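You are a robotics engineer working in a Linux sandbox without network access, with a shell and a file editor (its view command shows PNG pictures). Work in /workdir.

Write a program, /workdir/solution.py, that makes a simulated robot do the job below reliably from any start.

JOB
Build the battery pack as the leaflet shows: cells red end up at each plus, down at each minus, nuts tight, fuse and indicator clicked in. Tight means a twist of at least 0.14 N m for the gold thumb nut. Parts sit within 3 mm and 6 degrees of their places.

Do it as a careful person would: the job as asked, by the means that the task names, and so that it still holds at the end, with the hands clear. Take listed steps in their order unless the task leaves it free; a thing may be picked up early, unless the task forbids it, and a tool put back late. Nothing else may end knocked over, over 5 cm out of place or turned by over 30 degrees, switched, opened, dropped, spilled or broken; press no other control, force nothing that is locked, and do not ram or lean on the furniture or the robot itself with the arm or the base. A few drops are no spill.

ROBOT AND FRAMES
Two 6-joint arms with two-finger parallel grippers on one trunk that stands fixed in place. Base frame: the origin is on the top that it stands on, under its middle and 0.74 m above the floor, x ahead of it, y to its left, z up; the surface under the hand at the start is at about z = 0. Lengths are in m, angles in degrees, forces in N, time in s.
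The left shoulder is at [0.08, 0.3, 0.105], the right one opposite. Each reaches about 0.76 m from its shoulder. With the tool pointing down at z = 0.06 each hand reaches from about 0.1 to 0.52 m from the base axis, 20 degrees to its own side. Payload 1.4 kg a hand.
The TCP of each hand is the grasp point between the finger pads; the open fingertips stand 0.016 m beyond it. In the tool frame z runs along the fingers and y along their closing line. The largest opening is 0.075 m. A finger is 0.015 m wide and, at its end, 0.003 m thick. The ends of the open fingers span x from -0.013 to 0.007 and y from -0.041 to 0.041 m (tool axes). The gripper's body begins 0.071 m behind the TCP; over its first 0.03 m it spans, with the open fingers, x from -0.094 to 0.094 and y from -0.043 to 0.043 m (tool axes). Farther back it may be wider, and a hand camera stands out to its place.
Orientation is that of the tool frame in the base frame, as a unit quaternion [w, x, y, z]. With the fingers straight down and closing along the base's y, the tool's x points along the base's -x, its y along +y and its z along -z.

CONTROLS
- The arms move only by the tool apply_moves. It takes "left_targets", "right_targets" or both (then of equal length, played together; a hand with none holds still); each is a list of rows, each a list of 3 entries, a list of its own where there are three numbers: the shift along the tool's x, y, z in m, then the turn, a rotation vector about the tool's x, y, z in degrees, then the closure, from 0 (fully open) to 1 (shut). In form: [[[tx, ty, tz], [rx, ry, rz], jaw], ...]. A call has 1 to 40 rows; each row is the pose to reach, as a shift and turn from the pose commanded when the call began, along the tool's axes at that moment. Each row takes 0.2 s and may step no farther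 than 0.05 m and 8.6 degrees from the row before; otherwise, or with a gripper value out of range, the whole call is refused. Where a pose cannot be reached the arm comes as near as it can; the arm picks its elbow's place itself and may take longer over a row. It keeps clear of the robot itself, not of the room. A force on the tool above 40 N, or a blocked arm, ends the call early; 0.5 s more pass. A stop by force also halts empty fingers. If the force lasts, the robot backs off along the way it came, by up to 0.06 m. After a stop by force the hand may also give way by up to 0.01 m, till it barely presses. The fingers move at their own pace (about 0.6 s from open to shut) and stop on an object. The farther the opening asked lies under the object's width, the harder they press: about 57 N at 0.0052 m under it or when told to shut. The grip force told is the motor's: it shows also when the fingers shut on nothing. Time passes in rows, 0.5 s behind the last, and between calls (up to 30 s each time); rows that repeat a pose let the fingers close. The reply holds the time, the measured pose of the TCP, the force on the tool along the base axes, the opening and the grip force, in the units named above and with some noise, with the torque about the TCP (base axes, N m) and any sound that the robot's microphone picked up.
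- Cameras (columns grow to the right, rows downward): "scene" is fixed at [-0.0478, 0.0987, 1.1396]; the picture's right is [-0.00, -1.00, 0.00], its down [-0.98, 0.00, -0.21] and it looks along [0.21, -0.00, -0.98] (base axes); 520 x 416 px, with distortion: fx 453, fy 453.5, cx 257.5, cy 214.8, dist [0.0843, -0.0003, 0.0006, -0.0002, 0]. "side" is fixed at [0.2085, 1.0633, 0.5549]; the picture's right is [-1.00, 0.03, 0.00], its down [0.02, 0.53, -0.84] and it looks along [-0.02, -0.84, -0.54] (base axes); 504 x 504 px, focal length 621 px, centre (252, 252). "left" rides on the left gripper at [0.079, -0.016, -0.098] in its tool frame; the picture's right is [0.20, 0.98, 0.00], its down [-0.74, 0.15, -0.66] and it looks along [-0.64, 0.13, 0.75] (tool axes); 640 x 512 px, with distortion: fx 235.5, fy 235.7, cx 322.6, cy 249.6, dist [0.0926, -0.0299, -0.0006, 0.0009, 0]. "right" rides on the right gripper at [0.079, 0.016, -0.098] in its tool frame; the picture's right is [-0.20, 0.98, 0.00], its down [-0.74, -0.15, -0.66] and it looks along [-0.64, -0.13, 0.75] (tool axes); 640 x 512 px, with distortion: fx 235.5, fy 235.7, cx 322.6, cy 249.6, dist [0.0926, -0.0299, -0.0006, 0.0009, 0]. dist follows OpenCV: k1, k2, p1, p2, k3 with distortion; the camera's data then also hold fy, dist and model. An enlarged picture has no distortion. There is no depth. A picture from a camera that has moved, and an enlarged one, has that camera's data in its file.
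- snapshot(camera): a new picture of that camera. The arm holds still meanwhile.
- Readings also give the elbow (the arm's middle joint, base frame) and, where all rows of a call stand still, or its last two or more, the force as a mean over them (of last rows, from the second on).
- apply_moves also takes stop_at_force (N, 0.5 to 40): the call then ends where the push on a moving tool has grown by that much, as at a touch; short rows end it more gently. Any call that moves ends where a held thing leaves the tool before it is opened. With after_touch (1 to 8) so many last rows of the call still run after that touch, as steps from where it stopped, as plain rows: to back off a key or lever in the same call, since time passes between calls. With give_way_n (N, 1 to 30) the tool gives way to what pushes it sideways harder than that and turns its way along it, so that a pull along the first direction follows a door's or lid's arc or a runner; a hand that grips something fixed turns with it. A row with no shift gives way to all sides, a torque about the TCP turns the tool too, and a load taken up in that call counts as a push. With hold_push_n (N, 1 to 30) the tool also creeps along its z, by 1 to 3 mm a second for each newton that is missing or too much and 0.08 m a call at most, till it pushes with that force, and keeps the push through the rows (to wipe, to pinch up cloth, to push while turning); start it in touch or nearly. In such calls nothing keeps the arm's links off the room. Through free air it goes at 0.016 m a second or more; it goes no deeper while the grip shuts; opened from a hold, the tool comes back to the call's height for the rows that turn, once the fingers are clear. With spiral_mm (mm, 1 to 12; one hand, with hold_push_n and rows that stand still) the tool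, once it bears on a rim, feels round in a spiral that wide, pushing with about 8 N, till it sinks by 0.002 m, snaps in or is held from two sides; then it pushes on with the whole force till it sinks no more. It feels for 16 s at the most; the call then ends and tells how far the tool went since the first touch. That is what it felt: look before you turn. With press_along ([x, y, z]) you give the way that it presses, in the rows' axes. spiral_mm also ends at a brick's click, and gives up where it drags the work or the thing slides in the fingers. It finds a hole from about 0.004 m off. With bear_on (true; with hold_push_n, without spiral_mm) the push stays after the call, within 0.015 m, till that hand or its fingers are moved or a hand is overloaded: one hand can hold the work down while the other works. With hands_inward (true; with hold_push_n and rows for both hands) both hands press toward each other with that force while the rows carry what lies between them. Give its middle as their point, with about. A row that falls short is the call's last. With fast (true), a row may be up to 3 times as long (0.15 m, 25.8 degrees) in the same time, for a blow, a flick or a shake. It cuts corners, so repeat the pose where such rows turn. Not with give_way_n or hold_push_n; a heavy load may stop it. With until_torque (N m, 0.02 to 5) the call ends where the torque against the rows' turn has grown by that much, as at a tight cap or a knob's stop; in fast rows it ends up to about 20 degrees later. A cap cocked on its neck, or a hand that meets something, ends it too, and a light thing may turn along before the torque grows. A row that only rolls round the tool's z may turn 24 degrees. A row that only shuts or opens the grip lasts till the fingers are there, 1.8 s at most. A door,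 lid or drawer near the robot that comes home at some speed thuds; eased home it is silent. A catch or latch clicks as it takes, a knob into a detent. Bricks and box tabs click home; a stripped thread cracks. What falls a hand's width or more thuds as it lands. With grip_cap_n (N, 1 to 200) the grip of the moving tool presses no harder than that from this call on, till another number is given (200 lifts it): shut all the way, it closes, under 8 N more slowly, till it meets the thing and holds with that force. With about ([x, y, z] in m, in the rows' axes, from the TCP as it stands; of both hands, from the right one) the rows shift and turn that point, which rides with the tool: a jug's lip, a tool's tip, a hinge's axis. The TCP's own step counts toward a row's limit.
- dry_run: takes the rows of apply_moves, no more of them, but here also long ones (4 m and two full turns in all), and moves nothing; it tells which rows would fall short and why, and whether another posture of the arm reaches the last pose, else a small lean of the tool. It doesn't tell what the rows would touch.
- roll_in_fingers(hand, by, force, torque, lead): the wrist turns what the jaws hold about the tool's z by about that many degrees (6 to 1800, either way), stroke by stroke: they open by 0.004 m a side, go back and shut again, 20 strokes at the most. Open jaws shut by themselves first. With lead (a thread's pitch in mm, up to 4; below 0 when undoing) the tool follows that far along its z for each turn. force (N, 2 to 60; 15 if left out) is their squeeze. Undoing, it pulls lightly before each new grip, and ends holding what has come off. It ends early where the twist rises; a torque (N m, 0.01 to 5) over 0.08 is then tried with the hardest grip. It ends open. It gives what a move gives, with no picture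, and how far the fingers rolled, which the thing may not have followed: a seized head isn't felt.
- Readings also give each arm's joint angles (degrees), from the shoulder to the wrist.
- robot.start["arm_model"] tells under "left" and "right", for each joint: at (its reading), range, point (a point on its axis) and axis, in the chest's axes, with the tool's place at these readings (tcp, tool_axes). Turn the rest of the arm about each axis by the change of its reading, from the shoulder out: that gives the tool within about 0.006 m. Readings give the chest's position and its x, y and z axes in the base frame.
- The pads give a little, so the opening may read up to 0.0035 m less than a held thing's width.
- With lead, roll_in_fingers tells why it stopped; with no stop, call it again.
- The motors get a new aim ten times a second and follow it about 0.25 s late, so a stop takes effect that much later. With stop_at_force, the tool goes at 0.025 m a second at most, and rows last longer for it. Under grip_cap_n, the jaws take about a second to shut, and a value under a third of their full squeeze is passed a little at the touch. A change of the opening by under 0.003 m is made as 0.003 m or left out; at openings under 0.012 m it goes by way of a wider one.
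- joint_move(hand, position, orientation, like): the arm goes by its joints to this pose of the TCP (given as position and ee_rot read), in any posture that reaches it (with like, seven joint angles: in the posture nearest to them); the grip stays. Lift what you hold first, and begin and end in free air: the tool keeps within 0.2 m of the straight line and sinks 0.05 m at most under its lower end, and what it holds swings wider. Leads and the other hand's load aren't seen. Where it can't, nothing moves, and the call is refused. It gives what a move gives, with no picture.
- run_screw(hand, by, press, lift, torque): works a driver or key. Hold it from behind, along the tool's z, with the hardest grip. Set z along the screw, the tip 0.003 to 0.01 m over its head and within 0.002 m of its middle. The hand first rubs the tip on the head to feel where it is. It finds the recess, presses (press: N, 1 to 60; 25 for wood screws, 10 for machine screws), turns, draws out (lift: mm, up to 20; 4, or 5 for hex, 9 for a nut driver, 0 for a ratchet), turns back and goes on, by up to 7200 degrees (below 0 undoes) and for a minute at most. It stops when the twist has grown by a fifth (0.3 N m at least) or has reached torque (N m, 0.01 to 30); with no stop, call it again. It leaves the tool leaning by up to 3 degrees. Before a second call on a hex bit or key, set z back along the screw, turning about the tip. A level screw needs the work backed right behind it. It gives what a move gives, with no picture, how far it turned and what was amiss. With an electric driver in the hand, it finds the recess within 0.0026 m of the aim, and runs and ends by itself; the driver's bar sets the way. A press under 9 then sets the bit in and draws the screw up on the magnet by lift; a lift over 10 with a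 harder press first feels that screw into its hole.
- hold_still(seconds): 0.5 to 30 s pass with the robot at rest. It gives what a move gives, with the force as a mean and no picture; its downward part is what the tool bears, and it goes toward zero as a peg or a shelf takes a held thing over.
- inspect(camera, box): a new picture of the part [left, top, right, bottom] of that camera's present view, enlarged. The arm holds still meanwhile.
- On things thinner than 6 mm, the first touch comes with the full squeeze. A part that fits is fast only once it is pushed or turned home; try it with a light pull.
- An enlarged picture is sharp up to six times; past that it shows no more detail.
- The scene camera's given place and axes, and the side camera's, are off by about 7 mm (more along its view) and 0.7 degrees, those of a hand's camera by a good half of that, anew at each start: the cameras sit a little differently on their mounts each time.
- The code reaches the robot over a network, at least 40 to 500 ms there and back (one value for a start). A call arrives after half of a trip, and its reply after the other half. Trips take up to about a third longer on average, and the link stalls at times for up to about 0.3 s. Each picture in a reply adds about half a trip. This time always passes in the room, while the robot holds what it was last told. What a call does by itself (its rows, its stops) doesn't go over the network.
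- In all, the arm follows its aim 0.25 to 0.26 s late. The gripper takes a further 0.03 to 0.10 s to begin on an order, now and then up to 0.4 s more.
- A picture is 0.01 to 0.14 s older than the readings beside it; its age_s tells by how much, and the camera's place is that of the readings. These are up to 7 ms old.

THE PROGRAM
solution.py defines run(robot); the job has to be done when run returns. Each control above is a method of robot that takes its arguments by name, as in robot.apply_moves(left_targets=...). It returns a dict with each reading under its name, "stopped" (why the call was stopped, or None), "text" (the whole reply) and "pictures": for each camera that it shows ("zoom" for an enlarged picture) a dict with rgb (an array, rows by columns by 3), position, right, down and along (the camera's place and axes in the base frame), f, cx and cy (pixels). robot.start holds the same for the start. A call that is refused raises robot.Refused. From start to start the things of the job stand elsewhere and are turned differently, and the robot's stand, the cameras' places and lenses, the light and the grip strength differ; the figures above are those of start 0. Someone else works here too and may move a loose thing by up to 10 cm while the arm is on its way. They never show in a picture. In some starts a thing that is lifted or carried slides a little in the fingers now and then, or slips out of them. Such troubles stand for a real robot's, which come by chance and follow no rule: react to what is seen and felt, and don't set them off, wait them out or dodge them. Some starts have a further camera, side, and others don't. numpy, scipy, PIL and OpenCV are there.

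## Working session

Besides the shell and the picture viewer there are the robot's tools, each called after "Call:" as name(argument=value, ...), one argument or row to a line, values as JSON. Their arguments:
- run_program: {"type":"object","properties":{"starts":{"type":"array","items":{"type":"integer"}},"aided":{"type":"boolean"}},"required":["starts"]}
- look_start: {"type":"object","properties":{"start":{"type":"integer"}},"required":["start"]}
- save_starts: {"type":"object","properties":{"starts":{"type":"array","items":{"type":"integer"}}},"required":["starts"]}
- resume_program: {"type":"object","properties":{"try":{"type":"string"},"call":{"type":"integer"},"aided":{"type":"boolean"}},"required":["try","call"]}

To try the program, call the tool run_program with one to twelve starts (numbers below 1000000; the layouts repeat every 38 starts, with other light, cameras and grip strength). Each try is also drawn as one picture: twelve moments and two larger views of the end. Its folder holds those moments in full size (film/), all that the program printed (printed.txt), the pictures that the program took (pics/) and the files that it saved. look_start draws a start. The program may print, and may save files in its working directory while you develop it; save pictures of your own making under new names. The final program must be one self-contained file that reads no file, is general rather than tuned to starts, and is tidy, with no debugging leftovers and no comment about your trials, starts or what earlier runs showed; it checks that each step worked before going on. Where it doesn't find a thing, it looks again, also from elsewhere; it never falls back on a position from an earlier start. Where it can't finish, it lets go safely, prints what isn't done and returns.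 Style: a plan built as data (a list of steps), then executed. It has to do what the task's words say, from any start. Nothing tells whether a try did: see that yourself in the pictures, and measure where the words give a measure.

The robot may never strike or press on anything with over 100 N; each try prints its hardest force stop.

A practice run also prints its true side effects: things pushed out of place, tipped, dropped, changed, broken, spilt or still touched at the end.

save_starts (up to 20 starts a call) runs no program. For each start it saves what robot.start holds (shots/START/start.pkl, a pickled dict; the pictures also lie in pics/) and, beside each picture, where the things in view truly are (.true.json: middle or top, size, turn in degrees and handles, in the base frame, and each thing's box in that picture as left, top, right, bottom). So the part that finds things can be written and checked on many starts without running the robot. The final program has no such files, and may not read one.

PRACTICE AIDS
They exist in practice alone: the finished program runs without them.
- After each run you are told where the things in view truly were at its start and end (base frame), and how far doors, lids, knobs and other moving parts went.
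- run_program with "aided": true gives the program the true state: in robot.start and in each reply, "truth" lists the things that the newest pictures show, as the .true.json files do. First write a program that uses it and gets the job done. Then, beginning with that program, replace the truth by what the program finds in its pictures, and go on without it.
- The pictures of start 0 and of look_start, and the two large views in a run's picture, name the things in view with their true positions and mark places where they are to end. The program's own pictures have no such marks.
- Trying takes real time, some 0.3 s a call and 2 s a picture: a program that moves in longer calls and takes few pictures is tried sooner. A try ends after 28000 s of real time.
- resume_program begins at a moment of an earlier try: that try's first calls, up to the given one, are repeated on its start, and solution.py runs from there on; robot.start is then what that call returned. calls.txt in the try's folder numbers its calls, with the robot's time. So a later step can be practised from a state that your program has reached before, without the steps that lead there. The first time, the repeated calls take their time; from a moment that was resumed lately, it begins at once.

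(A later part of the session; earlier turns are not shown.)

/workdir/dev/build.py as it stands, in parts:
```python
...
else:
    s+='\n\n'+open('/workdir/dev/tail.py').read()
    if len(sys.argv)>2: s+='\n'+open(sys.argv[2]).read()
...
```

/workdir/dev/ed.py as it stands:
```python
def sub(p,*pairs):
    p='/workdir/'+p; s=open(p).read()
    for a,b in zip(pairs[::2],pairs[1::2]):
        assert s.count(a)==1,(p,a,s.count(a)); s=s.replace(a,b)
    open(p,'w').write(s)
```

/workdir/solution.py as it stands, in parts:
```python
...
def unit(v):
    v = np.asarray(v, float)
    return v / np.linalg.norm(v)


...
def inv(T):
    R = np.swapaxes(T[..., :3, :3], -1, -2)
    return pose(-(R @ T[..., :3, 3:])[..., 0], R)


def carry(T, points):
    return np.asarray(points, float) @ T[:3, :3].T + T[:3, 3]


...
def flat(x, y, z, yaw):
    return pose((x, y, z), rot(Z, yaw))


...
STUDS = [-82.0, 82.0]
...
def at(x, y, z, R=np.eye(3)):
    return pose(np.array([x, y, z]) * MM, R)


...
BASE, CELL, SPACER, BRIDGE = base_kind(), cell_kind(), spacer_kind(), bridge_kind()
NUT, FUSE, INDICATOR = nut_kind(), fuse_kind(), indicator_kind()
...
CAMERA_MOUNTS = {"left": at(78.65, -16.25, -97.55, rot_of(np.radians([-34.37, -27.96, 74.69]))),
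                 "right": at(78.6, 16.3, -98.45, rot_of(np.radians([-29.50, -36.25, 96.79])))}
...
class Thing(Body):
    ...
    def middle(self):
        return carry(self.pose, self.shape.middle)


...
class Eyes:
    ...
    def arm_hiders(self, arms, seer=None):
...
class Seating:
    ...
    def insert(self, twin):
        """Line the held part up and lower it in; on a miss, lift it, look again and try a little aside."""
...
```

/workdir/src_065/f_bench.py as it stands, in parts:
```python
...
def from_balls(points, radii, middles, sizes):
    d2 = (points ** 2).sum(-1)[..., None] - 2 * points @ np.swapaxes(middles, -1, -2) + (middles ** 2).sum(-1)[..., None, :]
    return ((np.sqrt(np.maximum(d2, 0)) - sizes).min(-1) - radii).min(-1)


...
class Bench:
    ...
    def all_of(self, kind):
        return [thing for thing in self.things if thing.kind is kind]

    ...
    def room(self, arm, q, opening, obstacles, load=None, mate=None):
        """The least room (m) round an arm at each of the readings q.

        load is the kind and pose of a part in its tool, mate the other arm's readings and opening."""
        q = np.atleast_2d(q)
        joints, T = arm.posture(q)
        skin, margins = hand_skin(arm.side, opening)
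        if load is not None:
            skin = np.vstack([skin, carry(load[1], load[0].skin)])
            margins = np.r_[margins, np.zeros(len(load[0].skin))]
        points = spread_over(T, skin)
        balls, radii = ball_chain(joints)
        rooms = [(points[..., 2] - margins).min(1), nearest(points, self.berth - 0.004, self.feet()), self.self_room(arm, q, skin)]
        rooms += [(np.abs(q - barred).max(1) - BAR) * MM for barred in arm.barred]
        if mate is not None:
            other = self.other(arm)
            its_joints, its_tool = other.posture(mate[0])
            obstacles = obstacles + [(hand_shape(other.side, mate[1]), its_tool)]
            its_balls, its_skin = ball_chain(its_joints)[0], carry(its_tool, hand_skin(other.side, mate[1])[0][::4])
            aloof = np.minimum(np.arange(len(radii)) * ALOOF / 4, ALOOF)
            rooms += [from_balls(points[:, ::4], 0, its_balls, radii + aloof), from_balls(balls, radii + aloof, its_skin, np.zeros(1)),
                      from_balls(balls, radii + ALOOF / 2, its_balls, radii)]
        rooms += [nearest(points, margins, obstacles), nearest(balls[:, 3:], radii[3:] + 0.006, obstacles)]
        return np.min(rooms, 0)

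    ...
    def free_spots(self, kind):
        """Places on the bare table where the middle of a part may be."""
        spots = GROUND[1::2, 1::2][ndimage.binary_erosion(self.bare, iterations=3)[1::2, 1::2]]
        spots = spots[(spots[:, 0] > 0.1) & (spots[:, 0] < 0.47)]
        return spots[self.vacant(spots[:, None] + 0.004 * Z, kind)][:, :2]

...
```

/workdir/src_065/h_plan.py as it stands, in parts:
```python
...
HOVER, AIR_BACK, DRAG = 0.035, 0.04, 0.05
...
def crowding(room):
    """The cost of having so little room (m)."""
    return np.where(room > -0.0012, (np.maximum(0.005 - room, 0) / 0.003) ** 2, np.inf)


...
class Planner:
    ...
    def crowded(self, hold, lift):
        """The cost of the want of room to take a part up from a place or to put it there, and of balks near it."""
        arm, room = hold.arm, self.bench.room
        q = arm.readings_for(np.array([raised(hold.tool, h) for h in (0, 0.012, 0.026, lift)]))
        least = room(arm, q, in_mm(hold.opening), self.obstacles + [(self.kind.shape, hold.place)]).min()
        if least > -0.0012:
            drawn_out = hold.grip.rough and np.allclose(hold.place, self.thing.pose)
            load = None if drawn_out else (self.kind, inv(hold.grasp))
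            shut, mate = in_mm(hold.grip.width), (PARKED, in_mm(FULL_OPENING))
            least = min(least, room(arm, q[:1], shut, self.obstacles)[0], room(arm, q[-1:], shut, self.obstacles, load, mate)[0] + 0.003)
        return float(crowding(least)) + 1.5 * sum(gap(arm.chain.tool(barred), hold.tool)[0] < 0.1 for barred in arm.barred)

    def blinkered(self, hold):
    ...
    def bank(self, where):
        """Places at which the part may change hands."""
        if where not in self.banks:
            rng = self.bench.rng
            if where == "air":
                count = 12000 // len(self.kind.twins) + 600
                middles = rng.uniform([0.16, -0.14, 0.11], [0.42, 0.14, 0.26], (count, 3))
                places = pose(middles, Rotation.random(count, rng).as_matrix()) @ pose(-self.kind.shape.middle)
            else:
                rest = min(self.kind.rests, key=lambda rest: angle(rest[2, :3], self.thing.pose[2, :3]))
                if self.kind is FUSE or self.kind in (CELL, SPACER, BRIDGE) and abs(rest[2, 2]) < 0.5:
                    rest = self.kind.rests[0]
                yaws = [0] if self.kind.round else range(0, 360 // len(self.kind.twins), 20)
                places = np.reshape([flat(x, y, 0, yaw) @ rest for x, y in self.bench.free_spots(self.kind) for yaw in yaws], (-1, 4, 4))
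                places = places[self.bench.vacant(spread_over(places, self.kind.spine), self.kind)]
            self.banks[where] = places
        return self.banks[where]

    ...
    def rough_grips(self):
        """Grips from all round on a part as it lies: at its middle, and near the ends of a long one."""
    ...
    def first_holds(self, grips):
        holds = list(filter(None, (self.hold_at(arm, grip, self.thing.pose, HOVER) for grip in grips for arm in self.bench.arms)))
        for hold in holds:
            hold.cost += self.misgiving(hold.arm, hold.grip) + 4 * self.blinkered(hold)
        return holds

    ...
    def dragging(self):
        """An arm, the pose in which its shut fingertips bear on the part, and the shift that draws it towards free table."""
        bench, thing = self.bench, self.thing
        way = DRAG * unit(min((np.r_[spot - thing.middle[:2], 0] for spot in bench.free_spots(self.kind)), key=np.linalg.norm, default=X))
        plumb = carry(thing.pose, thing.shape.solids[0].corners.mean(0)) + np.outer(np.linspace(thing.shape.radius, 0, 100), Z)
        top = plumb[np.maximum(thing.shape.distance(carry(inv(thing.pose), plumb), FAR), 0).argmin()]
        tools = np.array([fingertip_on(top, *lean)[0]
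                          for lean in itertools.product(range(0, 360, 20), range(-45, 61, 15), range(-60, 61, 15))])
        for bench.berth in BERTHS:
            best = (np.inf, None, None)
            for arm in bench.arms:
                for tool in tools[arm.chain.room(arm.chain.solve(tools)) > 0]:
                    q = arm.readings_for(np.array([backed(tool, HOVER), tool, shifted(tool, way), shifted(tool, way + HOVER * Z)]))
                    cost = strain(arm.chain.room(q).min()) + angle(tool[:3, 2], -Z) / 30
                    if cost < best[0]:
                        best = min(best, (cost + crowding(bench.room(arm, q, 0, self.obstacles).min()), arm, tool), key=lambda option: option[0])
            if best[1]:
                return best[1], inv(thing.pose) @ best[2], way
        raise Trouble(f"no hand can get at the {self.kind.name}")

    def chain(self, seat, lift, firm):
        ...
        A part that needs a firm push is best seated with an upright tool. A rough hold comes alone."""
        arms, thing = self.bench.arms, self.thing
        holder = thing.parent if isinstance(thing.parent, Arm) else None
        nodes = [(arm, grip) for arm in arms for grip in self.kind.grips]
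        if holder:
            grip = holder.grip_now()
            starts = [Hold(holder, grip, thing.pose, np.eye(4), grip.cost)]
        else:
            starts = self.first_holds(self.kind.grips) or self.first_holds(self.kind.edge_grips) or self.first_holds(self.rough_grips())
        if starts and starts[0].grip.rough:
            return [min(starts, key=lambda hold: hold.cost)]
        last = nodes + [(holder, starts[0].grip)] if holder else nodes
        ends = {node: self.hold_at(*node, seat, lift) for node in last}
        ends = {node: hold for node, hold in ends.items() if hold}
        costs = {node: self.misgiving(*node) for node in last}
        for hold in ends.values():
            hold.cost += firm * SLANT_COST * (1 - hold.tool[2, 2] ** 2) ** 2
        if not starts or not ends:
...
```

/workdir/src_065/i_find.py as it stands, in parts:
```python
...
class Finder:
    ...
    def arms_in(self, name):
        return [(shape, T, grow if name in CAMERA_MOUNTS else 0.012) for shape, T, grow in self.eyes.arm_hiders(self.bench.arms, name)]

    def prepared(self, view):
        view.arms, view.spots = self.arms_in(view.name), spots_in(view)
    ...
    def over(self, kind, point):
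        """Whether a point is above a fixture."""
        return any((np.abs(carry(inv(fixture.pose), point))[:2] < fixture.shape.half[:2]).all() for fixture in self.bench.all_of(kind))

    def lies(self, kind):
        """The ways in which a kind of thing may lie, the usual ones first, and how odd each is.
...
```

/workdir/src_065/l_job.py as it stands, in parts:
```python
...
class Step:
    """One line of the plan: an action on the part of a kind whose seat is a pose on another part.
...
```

```bash
cd /workdir && sed -n 2700,3010p solution.py
```

```text
        self.look(0.02 if tighten else 0.008)
        self.come_level(at, 0.004, 0.002)
        self.turn(at, self.first, 0.004, 22, fast=True)
        self.look(0.02 if tighten else 0.008)

    def run_down(self):
        """Turn the nut lightly till it is nearly down, or sinks no more."""
        self.come_to()
        heights, span = [self.height()], math.ceil(600 / (self.first - self.last))
        while heights[-1] > NEARLY_DOWN + 0.0002 and not (len(heights) > span and heights[-1 - span] - heights[-1] < 0.0003):
            self.stroke((heights[-1] - NEARLY_DOWN) / PITCH * 360, tighten=False)
            heights.append(self.height())
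        self.rise()
        if heights[-1] > DOWN_AT_MOST:
            raise Trouble("the nut does not run down")

    def tighten(self):
        """Give the nut up to two thirds of a turn with the full grip; True if it has come tight and is down."""
        self.come_to()
        self.twists, self.tight = [], False
        for done in np.arange(0, 200, self.first - self.last):
            if not self.tight:
                self.stroke(240 - done, tighten=True)
        self.rise()
        return self.tight and self.height() < DOWN_AT_MOST

    def rise(self):
        self.arm.glide(raised(self.arm.pose, 0.025), 0.006)


# ----------------------------------------------------------------- the plan

class Step:
    """One line of the plan: an action on the part of a kind whose seat is a pose on another part.

    Heights over the seat (mm): clear of the pack, the mouth where the part enters, and where it may be let go,
    give or take the spare. play is how far it may be to the side and still enter."""

    def __init__(self, text, action, kind, on, seat, clear=0, mouth=0, let_go=0, spare=2.5, play=1.0):
        self.text, self.action, self.kind, self.on, self.seat = text, action, kind, on, seat
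        self.firm = action == "click_in"
        self.clear, self.mouth, self.let_go, self.spare, self.play = (v * MM for v in (clear, mouth, let_go, spare, play))


def make_plan():
    cell = dict(clear=73, mouth=14, let_go=2, play=1.2)
    nut_height = PLATE_TOP + CELL_LENGTH + BRIDGE_HEIGHT
    plan = [Step(f"cell red end up at plus {k + 1}", "seat", CELL, BASE, at(x, 0, PLATE_TOP), **cell)
            for k, x in enumerate(POCKETS[::2])]
    plan += [Step(f"cell red end down at minus {k + 1}", "seat", CELL, BASE, at(x, 0, PLATE_TOP + CELL_LENGTH, rot(X, 180)), **cell)
             for k, x in enumerate(POCKETS[1::2])]
    plan += [Step("spacer over the cells", "seat", SPACER, BASE, at(0, 0, POST_TOP), 54, 44, 1, play=0.8),
             Step("bridge on the cells", "seat", BRIDGE, BASE, at(0, 0, PLATE_TOP + CELL_LENGTH), 30, 19, 1, play=0.8)]
    plan += [Step(f"nut {k + 1} on its stud", "screw_on", NUT, BASE, at(STUDS[k], 0, nut_height), 21, 9, 5.5, 2.0, 0.8) for k in (0, 1)]
    plan += [Step("both nuts tight", "tighten", NUT, BASE, None),
             Step("fuse clicked in", "click_in", FUSE, BRIDGE, at(FUSE_X, 0, BRIDGE_HEIGHT - FUSE_PINS), 19, 7, 3.5, 0.3, 0.5),
             Step("indicator clicked in", "click_in", INDICATOR, BRIDGE, at(INDICATOR_X, 0, BRIDGE_HEIGHT - INDICATOR_PLUG),
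                  19, 6, 3.5, 0.3, 0.6)]
    return plan


OUTLOOKS = (-60, 45, -10, 85, -100, 20, -35)
TRIES = 16


class Job:
    """Carries the steps out, and recovers from what goes wrong."""

    def __init__(self, robot):
        self.robot = robot
        self.bench = Bench(robot)
        self.eyes = Eyes(self.bench)
        self.finder, self.hands = Finder(self.bench, self.eyes), Hands(self.bench, self.eyes)
        self.mapped = self.oriented = False

    def swing_to(self, angle):
        for arm in self.bench.arms:
            q = np.r_[angle, PARKED[1:]]
            if np.abs(arm.q - q).max() > 6 and (angle == PARKED[0] or self.bench.own_room(arm, q, arm.opening)[0] > 0):
                self.bench.travel(arm, q)

    def survey(self):
        """Look over the bench with the arms here and there, till nothing is missing."""
        bench, eyes, finder = self.bench, self.eyes, self.finder
        views, first = [], []
        if not self.mapped:
            first = [copy.copy(eyes.lenses["scene"])]
            first[0].name, first[0].arms = "scene", finder.arms_in("scene")
        for k, angle in enumerate(OUTLOOKS):
            self.swing_to(angle)
            views.append(finder.prepared(eyes.panorama("scene")))
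            if k == 0 and self.mapped:
                self.recheck(views[0])
            if k or self.mapped:
                finder.search(views[-2:] if bench.all_of(BASE) else views)
            for name in eyes.cameras:
                if k and name != "scene" and finder.missing():
                    finder.search([finder.prepared(eyes.panorama(name))])
            if not any(kind.grips or kind is BASE or k < 2 and not self.mapped for kind in finder.missing()):
                break
        wanting = [kind.name for kind in finder.missing() if kind not in FIXTURES]
        if bench.all_of(BASE) and not self.mapped:
            finder.map_clutter(views + first)
            self.mapped = finder.disturbed = True
        if wanting:
            finder.mirages.clear()
            print("not found:", ", ".join(wanting))

    def recheck(self, view):
        """Forget the loose things that a view shows to have gone."""
        for thing in list(self.bench.things):
            if thing.parent is None and thing.kind not in FIXTURES:
                fit = self.eyes.fit(view, thing, doubts_about(thing)[0])
                if fit.count >= 25 and fit.score < 0.45:
                    self.bench.lose(thing)

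    def get_bearings(self):
        """Let each arm learn its faults from two views of the base, or of what is nearer to it."""
        bench = self.bench
        for arm in bench.arms:
            self.hands.park(bench.other(arm))
            marks = [thing for thing in bench.things if thing.kind in (BASE, TRAY, SPACER)]
            mark = min(marks, key=lambda thing: np.linalg.norm(thing.pose[:3, 3] - arm.chain.foot) - 0.25 * (thing.kind is BASE))
            places, checked = [], False
            for _ in range(2):
                if self.hands.visit(arm, [mark], places):
                    places.append(arm.camera.pose[:3, 3])
                    checked = checked or self.eyes.check_fingers(arm)
                    if self.hands.look(arm, [mark])[0] == MISSING and mark.kind is BASE:
                        bench.lose(mark)
                        raise Trouble("the base is not where it was")
        self.oriented = True

    def examine(self, thing):
        """See from close by how a part lies, from another side than the last time."""
        bench = self.bench
        for arm in sorted(bench.arms, key=lambda arm: np.linalg.norm(thing.pose[:3, 3] - arm.chain.foot)):
            self.hands.park(bench.other(arm))
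            if self.hands.visit(arm, [thing], thing.seen_from):
                thing.seen_from = [arm.camera.pose[:3, 3]]
                view = self.finder.prepared(self.eyes.close_up(arm.side, corners_of([thing]), 0.05))
                fit = self.eyes.fit(view, thing, doubts_about(thing)[1])
                bench.lose(thing)
                if thing not in self.finder.search([view]):
                    if fit.score < FINE_FIT or fit.count < 25:
                        self.finder.mirages.append((thing.kind, thing.pose))
                        raise Trouble(f"the {thing.kind.name} is not where it was")
                    self.finder.take_in(thing.kind, view, fit)
                break
        thing.examined = True

    def look_in_seat(self, step):
        """See whether a part that was lost over its seat has got into it."""
        bench = self.bench
        thing = bench.add(step.kind, pose(), np.eye(6))
        thing.reset(raised(step.seat, step.let_go / 2), spread_of((0.6, 0.6, 2.5), (1, 1, 0.3)), bench.all_of(step.on)[0])
        found = HIDDEN
        for arm in bench.arms:
            self.hands.park(bench.other(arm))
            if found == HIDDEN and self.hands.visit(arm, [thing, thing.parent]):
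                found = self.hands.look(arm, bench.pack() + [thing], box_round(corners_of([thing]), 0.03), [thing])[-1]
        if found == SEEN:
            thing.step = thing.bound_for = step
        else:
            bench.lose(thing)

    def take_stock(self, step):
        """Make sure that the base and the parts for a step are known, and that the arms have their bearings."""
        bench = self.bench
        for thing in list(bench.lost):
            bound_for, thing.bound_for = thing.bound_for, None
            if bound_for and bench.all_of(bound_for.on) and not self.fitted_by(bound_for):
                self.look_in_seat(bound_for)
        if any(kind in (BASE, step.kind) for kind in self.finder.missing()) or bench.lost or not self.mapped:
            self.survey()
        if not bench.all_of(BASE):
            raise Trouble("the base is not to be found")
        if not self.oriented:
            self.get_bearings()

    def loose(self, kind):
        """The parts of a kind that are still to be fitted: one in hand, else first those most in the way."""
        bench = self.bench
        things = [thing for thing in bench.all_of(kind) if not thing.step]
        if not things:
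            raise Trouble(f"no {kind.name} is to be found")
        base = bench.all_of(BASE)[0]
        return [thing for thing in things if thing.parent] or sorted(
            things, key=lambda thing: gap(thing.pose, base.pose)[0] + 0.15 * self.finder.over(TRAY, thing.pose[:3, 3]))

    def fitted_by(self, step):
        return next((thing for thing in self.bench.all_of(step.kind) if thing.step and np.allclose(thing.step.seat, step.seat)), None)

    def bring_in(self, step):
        """Fetch a part and lower it into its seat, still held."""
        things = self.loose(step.kind)
        if not things[0].examined and not things[0].parent:
            self.examine(things[0])
        hold, thing = self.hands.fetch(things, self.bench.all_of(step.on)[0].pose @ step.seat, step.clear, step.firm)
        seating = Seating(self.hands, step, thing, hold.arm)
        seating.insert(hold.twin)
        return seating

    def seat(self, step):
        if not self.fitted_by(step):
            seating = self.bring_in(step)
            seating.leave()
            seating.confirm()
        thing = self.fitted_by(step)
        if abs(thing.T[2, 3] - step.seat[2, 3]) > 0.003:
            thing.attach(None)
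            thing.step = None
            raise Trouble(f"the {thing.kind.name} sits too high")

    def screw_on(self, step):
        if not self.fitted_by(step):
            seating = self.bring_in(step)
            arm, nut, grasp = seating.arm, seating.thing, inv(seating.thing.T)
            seating.expect(seating.height())
            arm.held = None
            Screwing(self.hands, nut).catch_thread(arm, grasp)
            arm.set_jaws(0.036)
            arm.glide(raised(arm.pose, 0.025), 0.006)
            seating.confirm()
        Screwing(self.hands, self.fitted_by(step)).run_down()

    def tighten(self, step):
        """Tighten the nuts by turns, so that the bridge stays level, till neither gives."""
        nuts, firm = [Screwing(self.hands, nut) for nut in self.bench.all_of(step.kind) if nut.step], []
        if len(nuts) < 2:
            raise Trouble("a nut is not on its stud")
        for nut in nuts[::-1] * 10:
            firm.append(nut.tighten())
            if firm[-2:] == [True, True]:
                return
        raise Trouble("the nuts do not come tight")

    def click_in(self, step):
        thing = self.fitted_by(step)
        if thing:
            seating = Seating(self.hands, step, thing, self.bench.arms[0])
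            seating.seat = step.seat @ min(thing.kind.twins, key=lambda twin: gap(step.seat @ twin, thing.T)[1])
            seating.press_on_top()
        else:
            seating = self.bring_in(step)
            seating.leave(0 if seating.clicked else 0.002)
        seating.confirm()
        if seating.height() > (0.0022 if seating.clicked else 0.0008) or not (seating.clicked or thing):
            raise Trouble(f"the {step.kind.name} has not clicked in")

    def recover(self):
        """Free the hands, see what they still hold, and find what is lost."""
        for arm in self.bench.arms:
            arm.rest()
            if arm.held and arm.width < arm.grip.width - 0.006:
                self.bench.lose(arm.held)
            if not arm.held:
                arm.set_jaws(max(arm.width + 0.012, 0.036) if arm.width < 0.05 else arm.width, grip_cap_n=200)
        for arm in sorted(self.bench.arms, key=lambda arm: bool(arm.held)):
            self.hands.back_off(arm)

    def carry_out(self, step):
        """Try a step till it is done; a part that keeps failing in the hand is put down and taken anew."""
        failure, self.bench.berth, self.bench.misgivings, in_hand = None, BERTHS[0], [], 0
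        for arm in self.bench.arms:
            arm.barred.clear()
        for _ in range(TRIES):
            try:
                if failure:
                    self.recover()
                    holders = [arm for arm in self.bench.arms if arm.held]
                    in_hand = in_hand + (not isinstance(failure, Moved)) if holders else 0
                    if in_hand > 2:
                        self.hands.put_away(holders[0])
                self.take_stock(step)
                return getattr(self, step.action)(step)
            except (Trouble, self.robot.Refused) as trouble:
                failure = trouble
                print(f"{step.text}: {trouble}")
        raise Trouble(str(failure))

    def clear_hands(self):
        """Put down what is still held, and take both arms out of the way."""
        self.recover()
        try:
            for arm in self.bench.arms:
                if arm.held:
                    self.hands.put_away(arm)
        finally:
            for arm in self.bench.arms:
                self.hands.park(arm)


def run(robot):
    job, steps = Job(robot), make_plan()
    try:
        while steps:
            job.carry_out(steps[0])
            print("done:", steps.pop(0).text)
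    except Trouble as trouble:
        print("gave up:", trouble)
    finally:
        if steps:
            print("not done:", "; ".join(step.text for step in steps))
        try:
            job.clear_hands()
        except (Trouble, robot.Refused) as trouble:
            print("the hands could not be cleared:", trouble)
```

```bash
cd /workdir && cat > /tmp/e.py <<'EOF'
import sys
sys.path.insert(0, '/workdir/dev')
from ed import sub
sub('src/f_bench.py',
"""            rooms += [from_balls(points[:, ::4], 0, its_balls, radii + aloof), from_balls(balls, radii + aloof, its_skin, np.zeros(1)),
""",
"""            rooms += [from_balls(points[:, ::4], 0, its_balls, radii + aloof),
                      from_balls(balls, radii + aloof, its_skin, np.zeros(1)),
""")
sub('src/h_plan.py',
"""            least = min(least, room(arm, q[:1], shut, self.obstacles)[0], room(arm, q[-1:], shut, self.obstacles, load, mate)[0] + 0.003)
""",
"""            least = min(least, room(arm, q[:1], shut, self.obstacles)[0],
                        room(arm, q[-1:], shut, self.obstacles, load, mate)[0] + 0.003)
""",
"""                places = np.reshape([flat(x, y, 0, yaw) @ rest for x, y in self.bench.free_spots(self.kind) for yaw in yaws], (-1, 4, 4))
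""",
"""                spots = self.bench.free_spots(self.kind)
                places = np.reshape([flat(x, y, 0, yaw) @ rest for x, y in spots for yaw in yaws], (-1, 4, 4))
""",
"""        way = DRAG * unit(min((np.r_[spot - thing.middle[:2], 0] for spot in bench.free_spots(self.kind)), key=np.linalg.norm, default=X))
""",
"""        ways = [np.r_[spot - thing.middle[:2], 0] for spot in bench.free_spots(self.kind)]
        way = DRAG * unit(min(ways, key=np.linalg.norm, default=X))
""",
"""                        best = min(best, (cost + crowding(bench.room(arm, q, 0, self.obstacles).min()), arm, tool), key=lambda option: option[0])
""",
"""                        cost += crowding(bench.room(arm, q, 0, self.obstacles).min())
                        best = min(best, (cost, arm, tool), key=lambda option: option[0])
""",
"""            starts = self.first_holds(self.kind.grips) or self.first_holds(self.kind.edge_grips) or self.first_holds(self.rough_grips())
""",
"""            starts = (self.first_holds(self.kind.grips) or self.first_holds(self.kind.edge_grips)
                      or self.first_holds(self.rough_grips()))
""")
sub('src/i_find.py',
"""        return [(shape, T, grow if name in CAMERA_MOUNTS else 0.012) for shape, T, grow in self.eyes.arm_hiders(self.bench.arms, name)]
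""",
"""        return [(shape, T, grow if name in CAMERA_MOUNTS else 0.012)
                for shape, T, grow in self.eyes.arm_hiders(self.bench.arms, name)]
""",
"""        return any((np.abs(carry(inv(fixture.pose), point))[:2] < fixture.shape.half[:2]).all() for fixture in self.bench.all_of(kind))
""",
"""        return any((np.abs(carry(inv(fixture.pose), point))[:2] < fixture.shape.half[:2]).all()
                   for fixture in self.bench.all_of(kind))
""")
sub('src/l_job.py',
"""    plan += [Step(f"nut {k + 1} on its stud", "screw_on", NUT, BASE, at(STUDS[k], 0, nut_height), 21, 9, 5.5, 2.0, 0.8) for k in (0, 1)]
""",
"""    plan += [Step(f"nut {k + 1} on its stud", "screw_on", NUT, BASE, at(x, 0, nut_height), 21, 9, 5.5, 2.0, 0.8)
             for k, x in enumerate(STUDS)]
""")
EOF
python3 /tmp/e.py && python3 dev/build.py clean && OMP_NUM_THREADS=1 python3 dev/lint.py solution.py; sed -n 1998,2400p solution.py
```

```text
3017 lines
undefined []
unused ['run']
methods never used ['click_in', 'screw_on']
attrs never read []
long lines []
            return REST_HEIGHT if self.over(REST, T[:3, 3]) or not self.bench.all_of(REST) else 0.0
        if kind in (CELL, FUSE) and T[2, 2] > 0.9:
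            return IN_TRAY if self.over(TRAY, T[:3, 3]) else 0.0
        return level

    def guesses(self, view, kind, point, uv):
        """Poses that put a point of a thing at a pixel, with their spreads and oddities."""
        step = min(math.degrees(0.016 / kind.shape.radius), 30)
        A = adjoint(pose(point * (X if kind is LEAFLET else 1)))
        level = self.level(view, uv) if self.disturbed and kind.grips else 0.0
        for lie, oddity in self.lies(kind):
            upright = kind.round and abs(lie[2, 2]) > 0.9
            whole = 180 if len(kind.twins) == 2 and abs(lie[2, 2]) > 0.9 and not point[:2].any() else 360
            for yaw in (-98, -90, -82) if kind is LEAFLET else (0,) if upright else np.arange(0, whole, step):
                T = spin(Z, yaw) @ lie
                for _ in range(2):
                    T = raised(T, lie[2, 3] + self.perch(kind, T, level) - T[2, 3])
                    T = shifted(T, view.at_height(uv, carry(T, point)[2])[0] - carry(T, point))
                spread = lying_spread(kind, T, 2 + 30 * min(kind.shape.radius, 0.1), max(step / 3, 3), self.disturbed)
                yield T, A @ spread @ A.T, oddity

    def looks_of(self, kind):
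        """A kind's shape; for the base, with what has been fitted to it."""
        return next((joined(thing, riders) for thing, riders in self.bench.lost.items() if thing.kind is kind), kind.shape)

    def unclaimed(self, eye, places, plain):
        """Which places have no known part at them or before them, and no leaflet behind them; plain cues claim nothing."""
        free, far = np.ones(len(places), bool), np.linalg.norm(places - eye, axis=1)
        for thing in self.bench.things:
            back = inv(thing.pose)
            for solid in () if thing.kind in FIXTURES[1:] else thing.shape.solids:
                hit, first = solid.crossing(carry(back, eye), carry(back, places), 0.001)
                free &= ~(hit & ((first < 1 + 0.015 / far) & (solid.cue not in plain) | (thing.kind is LEAFLET)))
        return free

    def sightings(self, view, kind, clue, count):
        """Fits of a kind of thing at those spots of a view that suit it best."""
        colour, point, least, most = clue
        point, (middles, areas) = np.array(point) * MM, view.spots[colour]
        places = view.at_height(middles, point[2])
        far = np.linalg.norm(places - view.pose[:3, 3], axis=1)
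        sizes = areas * far ** 2 / MM ** 2
        squarely = (places - view.pose[:3, 3]) @ view.pose[:3, 2] / far
        plain = ("any", "dark") if self.disturbed and colour not in ("dark", "bright") else ()
        likely = (sizes > least) & (sizes * squarely ** 3 < most) & self.unclaimed(view.pose[:3, 3], places, plain)
        likely &= (places[:, 0] > -0.02) & (places[:, 0] < 0.7)
        for base in self.bench.all_of(BASE):
            likely &= self.bench.bare[cells_under(places)] | (np.linalg.norm(places - base.pose[:3, 3], axis=1) < WORK_RADIUS)
        shape, options = self.looks_of(kind), []
        for k in np.flatnonzero(likely):
            part = view.around(middles[k], (2 * kind.shape.radius + 0.02) * view.f[0] / far[k] + 10)
            trials = {}
            for T, spread, oddity in self.guesses(view, kind, point, middles[k]):
                fitter = Fitter(part, shape, inv(view.pose) @ T, spread)
                trials.setdefault(round(T[2, 2], 1), []).append((fitter.scatter(fitter.guess, 1.0, 120)[1].max(), oddity, fitter))
            options += [trial for group in trials.values() for trial in sorted(group, key=lambda trial: -trial[0])[:3]]
        hiders, found = self.hiders(view), []
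        for _, oddity, fitter in sorted(options, key=lambda option: -option[0])[:(3 * count + 4) * (1 + self.disturbed)]:
            fit = fit_shape(fitter.view, shape, fitter.guess, 2 * fitter.spread, hiders)
            oddity += 0.15 * sum(seen is kind and gap(T, view.pose @ fit.T)[0] < 0.025 for seen, T in self.mirages)
            oddity += 0.1 * any(lost.kind is kind is BASE and gap(lost.pose, view.pose @ fit.T)[1] > 110 for lost in self.bench.lost)
            found.append(Sighting(view, fit, fit.count / max(len(outlines(fitter.view, shape, fit.T)[0]), 1), oddity))
        return found

    def clashes(self, kind, T):
        """Whether a thing at that pose would be inside another, or among those that are no part of the job."""
        inside = carry(T, kind.shape.middle + 0.3 * (kind.shape.corners - kind.shape.middle))
        if self.disturbed and kind.grips and self.bench.clutter.distance(inside, FAR).max() < -GRID:
            return True
        return any(other.shape.distance(carry(inv(other.pose), inside), FAR).min() < -0.002 for other in self.bench.things)

    def take_in(self, kind, view, fit):
        """Add a thing that was found; a part that has nothing else to rest on rests on the table."""
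        T = view.pose @ fit.T
        corners = carry(T, kind.shape.corners)
        alone = nearest(corners[None], np.zeros(1), [(other.shape, other.pose) for other in self.bench.things])[0] > 0.006
        on_table = self.disturbed and bool(kind.grips) and corners[:, 2].min() < (0.006 if alone else 0)
        T = raised(T, -corners[:, 2].min() * on_table)
        thing = self.bench.add(kind, T, lying_spread(kind, T, 40, 20, self.disturbed, on_table))
        self.eyes.learn(view, thing, tempered(fit, kind.shape))
        thing.examined = not self.disturbed and kind not in (FUSE, INDICATOR)
        thing.faint |= thing.missed_at is not None and np.linalg.norm(thing.middle - thing.missed_at) < 0.005
        return thing

    def search(self, views):
        """Look in the views for all that is still wanting; gives what was found."""
        new = []
        for kind, count, clues in INVENTORY:
            for clue in clues:
                if not self.wanting(kind, count):
                    break
                for view in views:
                    view.pose = self.eyes.cameras[view.name].pose
                found = [sighting for view in views for sighting in self.sightings(view, kind, clue, self.wanting(kind, count))]
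                found.sort(key=lambda sighting: -sighting.merit)
                for sighting in found:
                    enough = GOOD_FIT if kind in (SPACER, TRAY, LEAFLET) else SURE_FIT
                    if (self.wanting(kind, count) and min(sighting.merit, sighting.fit.score) > enough
                            and not self.clashes(kind, sighting.view.pose @ sighting.fit.T)):
                        new.append(self.take_in(kind, sighting.view, sighting.fit))
            if kind is BASE and self.wanting(kind, count):
                break
        self.place_rest()
        return new

    def place_rest(self):
        """The rest is known from the two frames that lie on it."""
        frames = self.bench.all_of(SPACER) + self.bench.all_of(BRIDGE)
        if len(frames) == 2 and not self.bench.all_of(REST):
            spacer, bridge = frames
            side = np.sign((inv(bridge.pose) @ spacer.pose)[1, 3])
            rest = self.bench.add(REST, pose((0, side * REST_SPAN / 2, -REST_HEIGHT)), spread_of((1.5, 1.5, 0.3), 0.3))
            rest.parent = bridge
            rest.attach(None)

    def map_clutter(self, views):
        """Mark as out of bounds whatever else stands on the bench, and what could not be seen."""
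        bench, shape = self.bench, GROUND.shape[:2]
        away = np.ones(shape, bool)
        away[cells_under(corners_of([thing for thing in bench.things if thing.kind is not LEAFLET]))] = False
        apart = ndimage.distance_transform_edt(away) * GRID
        odd, shaded, known = np.ones(shape, bool), np.ones(shape, bool), np.zeros(shape, bool)
        for view in views:
            view.pose = self.eyes.cameras[view.name].pose
            arms = view.covered(view.arms + [(POLE, pose(), 0.02)])
            outside = on_ground(view, np.zeros_like(arms))
            odd &= on_ground(view, unlike_table(view) | arms)
            shaded &= on_ground(view, arms) & ~outside
            known |= on_ground(view, view.covered([(thing.shape, thing.pose, 0.012) for thing in bench.things])) & ~outside
        bench.bare = (~odd | known) & (apart < 0.2)
        odd &= ~known & (apart > 0.08) & (GROUND[..., 0] > 0.1)
        for arm in bench.arms:
            odd &= np.linalg.norm(GROUND - arm.chain.foot, axis=2) > 0.15
        labels = ndimage.label(odd & ~shaded | ndimage.binary_closing(odd & ~shaded, iterations=2))[0]
        areas = np.bincount(labels.ravel())[labels] * GRID ** 2
        heights = np.where((labels > 0) & (areas > 2.5e-4), np.minimum(0.6 * np.sqrt(areas) + 0.01, 0.1), 0.04 * (odd & shaded))
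        bench.clutter = Terrain(np.maximum(heights, backdrop(0.52) * (apart > 0.1)))


# -------------------------------------------------------------- the handwork

SEEN, HIDDEN, MISSING = "seen", "hidden", "missing"
DRAGGING_PUSH = 5


class Moved(Trouble):
    """A thing is not quite where the plan took it to be."""


def doubts_about(thing):
    """How far a thing may have gone since it was last seen: a little, or more."""
    if isinstance(thing.parent, Arm):
        A = adjoint(inv(thing.T) @ pose((0, 0, 0.008)))
        return [A @ spread_of(*sizes) @ A.T for sizes in (((1.2, 0.4, 1.2), (1, 2, 1)), ((4, 0.6, 4), (2, 10, 2)))]
    R = thing.pose[:3, :3]
    yaw = 0.01 if thing.kind.round and abs(R[2, 2]) > 0.9 else 1
    if thing.step:
        return [spread_of(0.3, (0.3, 0.3, 0.2 * yaw), R), spread_of((0.7, 0.7, 3), (2, 2, 0.5 * yaw), R)]
    return [spread_of((1.5, 1.5, 0.3), (0.3, 0.3, 1.5 * yaw), R), spread_of((10, 10, 1.5), (1.5, 1.5, 12 * yaw), R)]


def box_round(points, margin):
    return np.vstack([points + margin, points - margin])


class Hands:
    """Takes parts up, passes them on and puts them down, looking at each stage."""

    def __init__(self, bench, eyes):
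        self.bench, self.eyes = bench, eyes

    def look(self, arm, things, points=None, untouched=()):
        """Measure things with a hand's camera, and tell for each whether it is seen, hidden or missing."""
        view = self.eyes.close_up(arm.side, corners_of(things) if points is None else points, 0.014)
        found = []
        for thing in things:
            if thing.kind is BASE:
                self.eyes.follow_pack(view, *doubts_about(thing))
            fit = self.eyes.measure(view, thing, doubts_about(thing)[:1 if thing in untouched or thing.kind is BASE else 2])
            found.append(HIDDEN if fit.count < 25 else SEEN if shows(fit, thing) else MISSING)
            thing.missed_at = thing.middle if found[-1] == MISSING and thing.parent is None else None
        return found

    def park(self, arm):
        if np.abs(arm.q - PARKED).max() > 6:
            self.bench.travel(arm, PARKED)

    def go(self, arm, T, opening=None):
        q = arm.readings_for(T)
        if arm.chain.room(q) < 0.3:
            raise Moved(f"the {arm.side} arm doesn't reach")
        self.bench.travel(arm, q, opening)

    def visit(self, arm, things, unlike=()):
        """Take an arm to where its camera sees things well; False if there is no such place."""
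        for _ in range(3):
            try:
                self.bench.travel(arm, self.eyes.vantage(arm, things, unlike))
                return True
            except Trouble:
                self.back_off(arm)
        return False

    def back_off(self, arm):
        """Draw a hand straight back from whatever it is close to."""
        for _ in range(3):
            aims = [arm.pose, raised(arm.pose, 0.025), backed(arm.pose, 0.025)]
            q = arm.readings_for(np.array(aims))
            room = self.bench.own_room(arm, q, arm.opening) + [0.001, 0.002, 0] - (arm.chain.room(q) < [-9, 0.5, 0.5])
            if room[0] > 0.012 or room.argmax() == 0:
                return
            try:
                arm.glide(aims[room.argmax()], 0.006)
            except Trouble:
                return

    def sight(self, arm, thing):
        """Look at the part that a hand is about to take, till it is seen to keep still; a hidden one is left to the fingers."""
        first = before = carry(thing.pose, thing.shape.corners)
        held = isinstance(thing.parent, Arm)
        for _ in range(6):
            found = self.look(arm, [thing], untouched=[thing] * held)[0]
            if found == HIDDEN or found == MISSING and held:
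                return
            if found == MISSING:
                break
            now = carry(thing.pose, thing.shape.corners)
            if np.linalg.norm(now - first, axis=1).max() > 0.014:
                raise Moved(f"the {thing.kind.name} lies a little elsewhere")
            if np.linalg.norm(now - before, axis=1).max() < 0.002:
                return
            before = now
        if not held:
            self.bench.lose(thing)
        raise Trouble(f"the {thing.kind.name} is not where it was")

    def grasp(self, hold, thing, away, way):
        """Come in on a part from so far away, and shut the fingers on it."""
        arm = hold.arm

        def tool(distance):
            return away(thing.pose @ hold.grasp, distance)

        self.go(arm, tool(way), hold.opening)
        self.sight(arm, thing)
        arm.glide(tool(0.02), 0.008)
        arm.settle(tool(0.02), within=0.001, tries=2)
        self.sight(arm, thing)
        arm.glide(tool(0), 0.005)
        arm.settle(tool(0), within=0.0009, tries=3)
        arm.set_jaws(0, grip_cap_n=15 if hold.grip.rough else 200)
        if not (arm.width > 0.007 if hold.grip.rough else -0.0045 < arm.width - hold.grip.width < 0.003):
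            width = in_mm(arm.width)
            arm.set_jaws(hold.opening)
            arm.glide(away(arm.pose, way), 0.008)
            self.bench.misgivings.append((arm, hold.grip))
            thing.examined = False
            thing.loosen(doubts_about(thing)[1])
            raise Trouble(f"the fingers shut to {width} mm on the {thing.kind.name}")
        pads, meant = pose((0, 0, 0.016 - hold.grip.depth)), inv(hold.grasp)
        slip = offset(pads, inv(arm.pose) @ thing.pose @ hold.grasp @ pads) * [1, 0, 1, 0, 1, 0]
        T = nudge(pads, slip) @ inv(pads) @ meant
        A = adjoint(inv(T) @ pads)
        thing.reset(T, A @ spread_of((0.7, 0.3, 0.7), (1, 1.5, 1)) @ A.T, arm)
        arm.held, arm.grip = thing, copy.copy(hold.grip)
        if hold.grip.rough:
            arm.grip.width = arm.width

    def check_grip(self, arm):
        thing = arm.held
        if arm.width < arm.grip.width - 0.006:
            self.bench.lose(thing)
            raise Trouble(f"the {thing.kind.name} has slipped out")

    def check_held(self, arm):
        self.check_grip(arm)
        if not arm.grip.rough:
            self.look(arm, [arm.held])

    def release(self, arm, parent=None):
        arm.held.attach(parent)
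        arm.held = None
        arm.set_jaws(arm.grip.width + JAW_SPARE)

    def take(self, hold, thing):
        arm = hold.arm
        self.park(self.bench.other(arm))
        self.grasp(hold, thing, raised, HOVER)
        arm.glide(raised(arm.pose, 0.008 if hold.grip.rough else HOVER), 0.006)
        self.check_held(arm)

    def stand(self, hold, thing):
        """Put a held part down on the table."""
        arm, place = hold.arm, hold.place @ hold.twin
        self.park(self.bench.other(arm))
        self.go(arm, raised(hold.tool, HOVER))
        self.check_held(arm)
        tool = place @ inv(thing.T)
        arm.glide(raised(tool, 0.008), 0.008)
        arm.settle(raised(tool, 0.008), within=0.001, tries=2)
        arm.glide(raised(tool, -0.005), 0.003)
        self.release(arm)
        thing.reset(shifted(place, (thing.pose - place)[:3, 3] * [1, 1, 0]), 2 * doubts_about(thing)[0])
        arm.glide(raised(arm.pose, HOVER), 0.006)
        if arm.grip.rough:
            thing.examined = False
            raise Moved(f"the {thing.kind.name} was moved to where it can be gripped")
        self.sight(arm, thing)

    def put_away(self, arm):
        """Stand a held part on a free spot."""
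        thing = arm.held
        planner, node = Planner(self.bench, thing), (arm, arm.grip_now())
        self.stand(not arm.grip.rough and planner.on_table(node, node)[1] or planner.letting_go(*node), thing)

    def move_aside(self, thing):
        """Take a part by whatever grip there is and put it on a free spot, or else draw it out of its corner."""
        planner = Planner(self.bench, thing)
        holds = planner.first_holds([*thing.kind.grips, *thing.kind.edge_grips, *planner.rough_grips()])
        if holds:
            self.take(min(holds, key=lambda hold: hold.cost), thing)
            self.put_away(thing.parent)
        else:
            self.drag(thing, *planner.dragging())

    def drag(self, thing, arm, touch, way):
        """Slide a part along the table under the shut fingertips."""
        self.park(self.bench.other(arm))
        self.go(arm, backed(raised(thing.pose @ touch, 0.005), HOVER), 0.012)
        self.sight(arm, thing)
        arm.set_jaws(0)
        tool = thing.pose @ touch
        arm.glide(raised(tool, 0.005), 0.005)
        arm.settle(raised(tool, 0.005), within=0.001, tries=2)
        thing.reset(shifted(thing.pose, 0.75 * way), doubts_about(thing)[1])
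        for share in (0, 0.1, 0.3, 0.6, 1):
            aim = arm.aim_for(shifted(tool, share * way - 0.001 * Z), DRAGGING_PUSH)
            arm.follow(arm.line(aim, 0.003) + [aim])
        arm.glide(raised(arm.pose, HOVER), 0.006)
        arm.set_jaws(0.036)

    def pass_on(self, give, take, thing):
        """Pass a held part to the other hand."""
        giver, taker = give.arm, take.arm
        self.park(taker)
        self.go(giver, give.tool)
        self.check_held(giver)
        self.grasp(take, thing, backed, AIR_BACK)
        giver.held = None
        giver.set_jaws(give.opening)
        giver.glide(backed(giver.pose, AIR_BACK), 0.008)
        self.check_held(taker)

    def fetch(self, things, seat, lift, firm):
        """Bring one of the things into a hold from which it can be seated; gives that hold and the thing."""
        for _ in range(12):
            holds, thing = self.first_chain(things, seat, lift, firm)
            things = [thing]
            if not isinstance(thing.parent, Arm):
                self.take(holds[0], thing)
            elif holds[0].grip.rough:
                self.put_away(thing.parent)
            elif len(holds) == 2:
                return holds[1], thing
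            elif holds[1].in_air:
                self.pass_on(holds[1], holds[2], thing)
            else:
                self.stand(holds[1], thing)
        raise Trouble(f"the {things[0].kind.name} does not come into a good grip")

    def first_chain(self, things, seat, lift, firm):
        """The holds for the first of the things that can be brought to the seat, if need be close by the robot itself.

        Where there are none, the part is to be looked at again, and after that it is moved."""
        for self.bench.berth, thing in itertools.product(BERTHS, things):
            try:
                return Planner(self.bench, thing).chain(seat, lift, firm), thing
            except Trouble as trouble:
                failure = trouble
        thing = things[0]
        thing.examined, thing.baffling = False, not thing.baffling
        if not thing.baffling and not thing.parent:
            self.move_aside(thing)
        raise failure


# ------------------------------------------- seating, pressing and screwing

PITCH = 0.001
RISING_TWIST, TIGHT_TWIST = 0.11, 0.22
TURNED_ALONG = 2
PRESSES = (6, 10, 13, 16, 19, 22, 25, 28, 31)
RUNNING_GRIP, STEADYING_PUSH = 15, 10
NEARLY_DOWN, DOWN_AT_MOST = 0.0015, 0.0024


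class Seating:
    """One part on its way into its seat."""

    def __init__(self, hands, step, thing, arm):
        self.hands, self.bench, self.step, self.thing, self.arm = hands, hands.bench, step, thing, arm
        self.on = self.bench.all_of(step.on)[0]
        self.seat = step.seat
```

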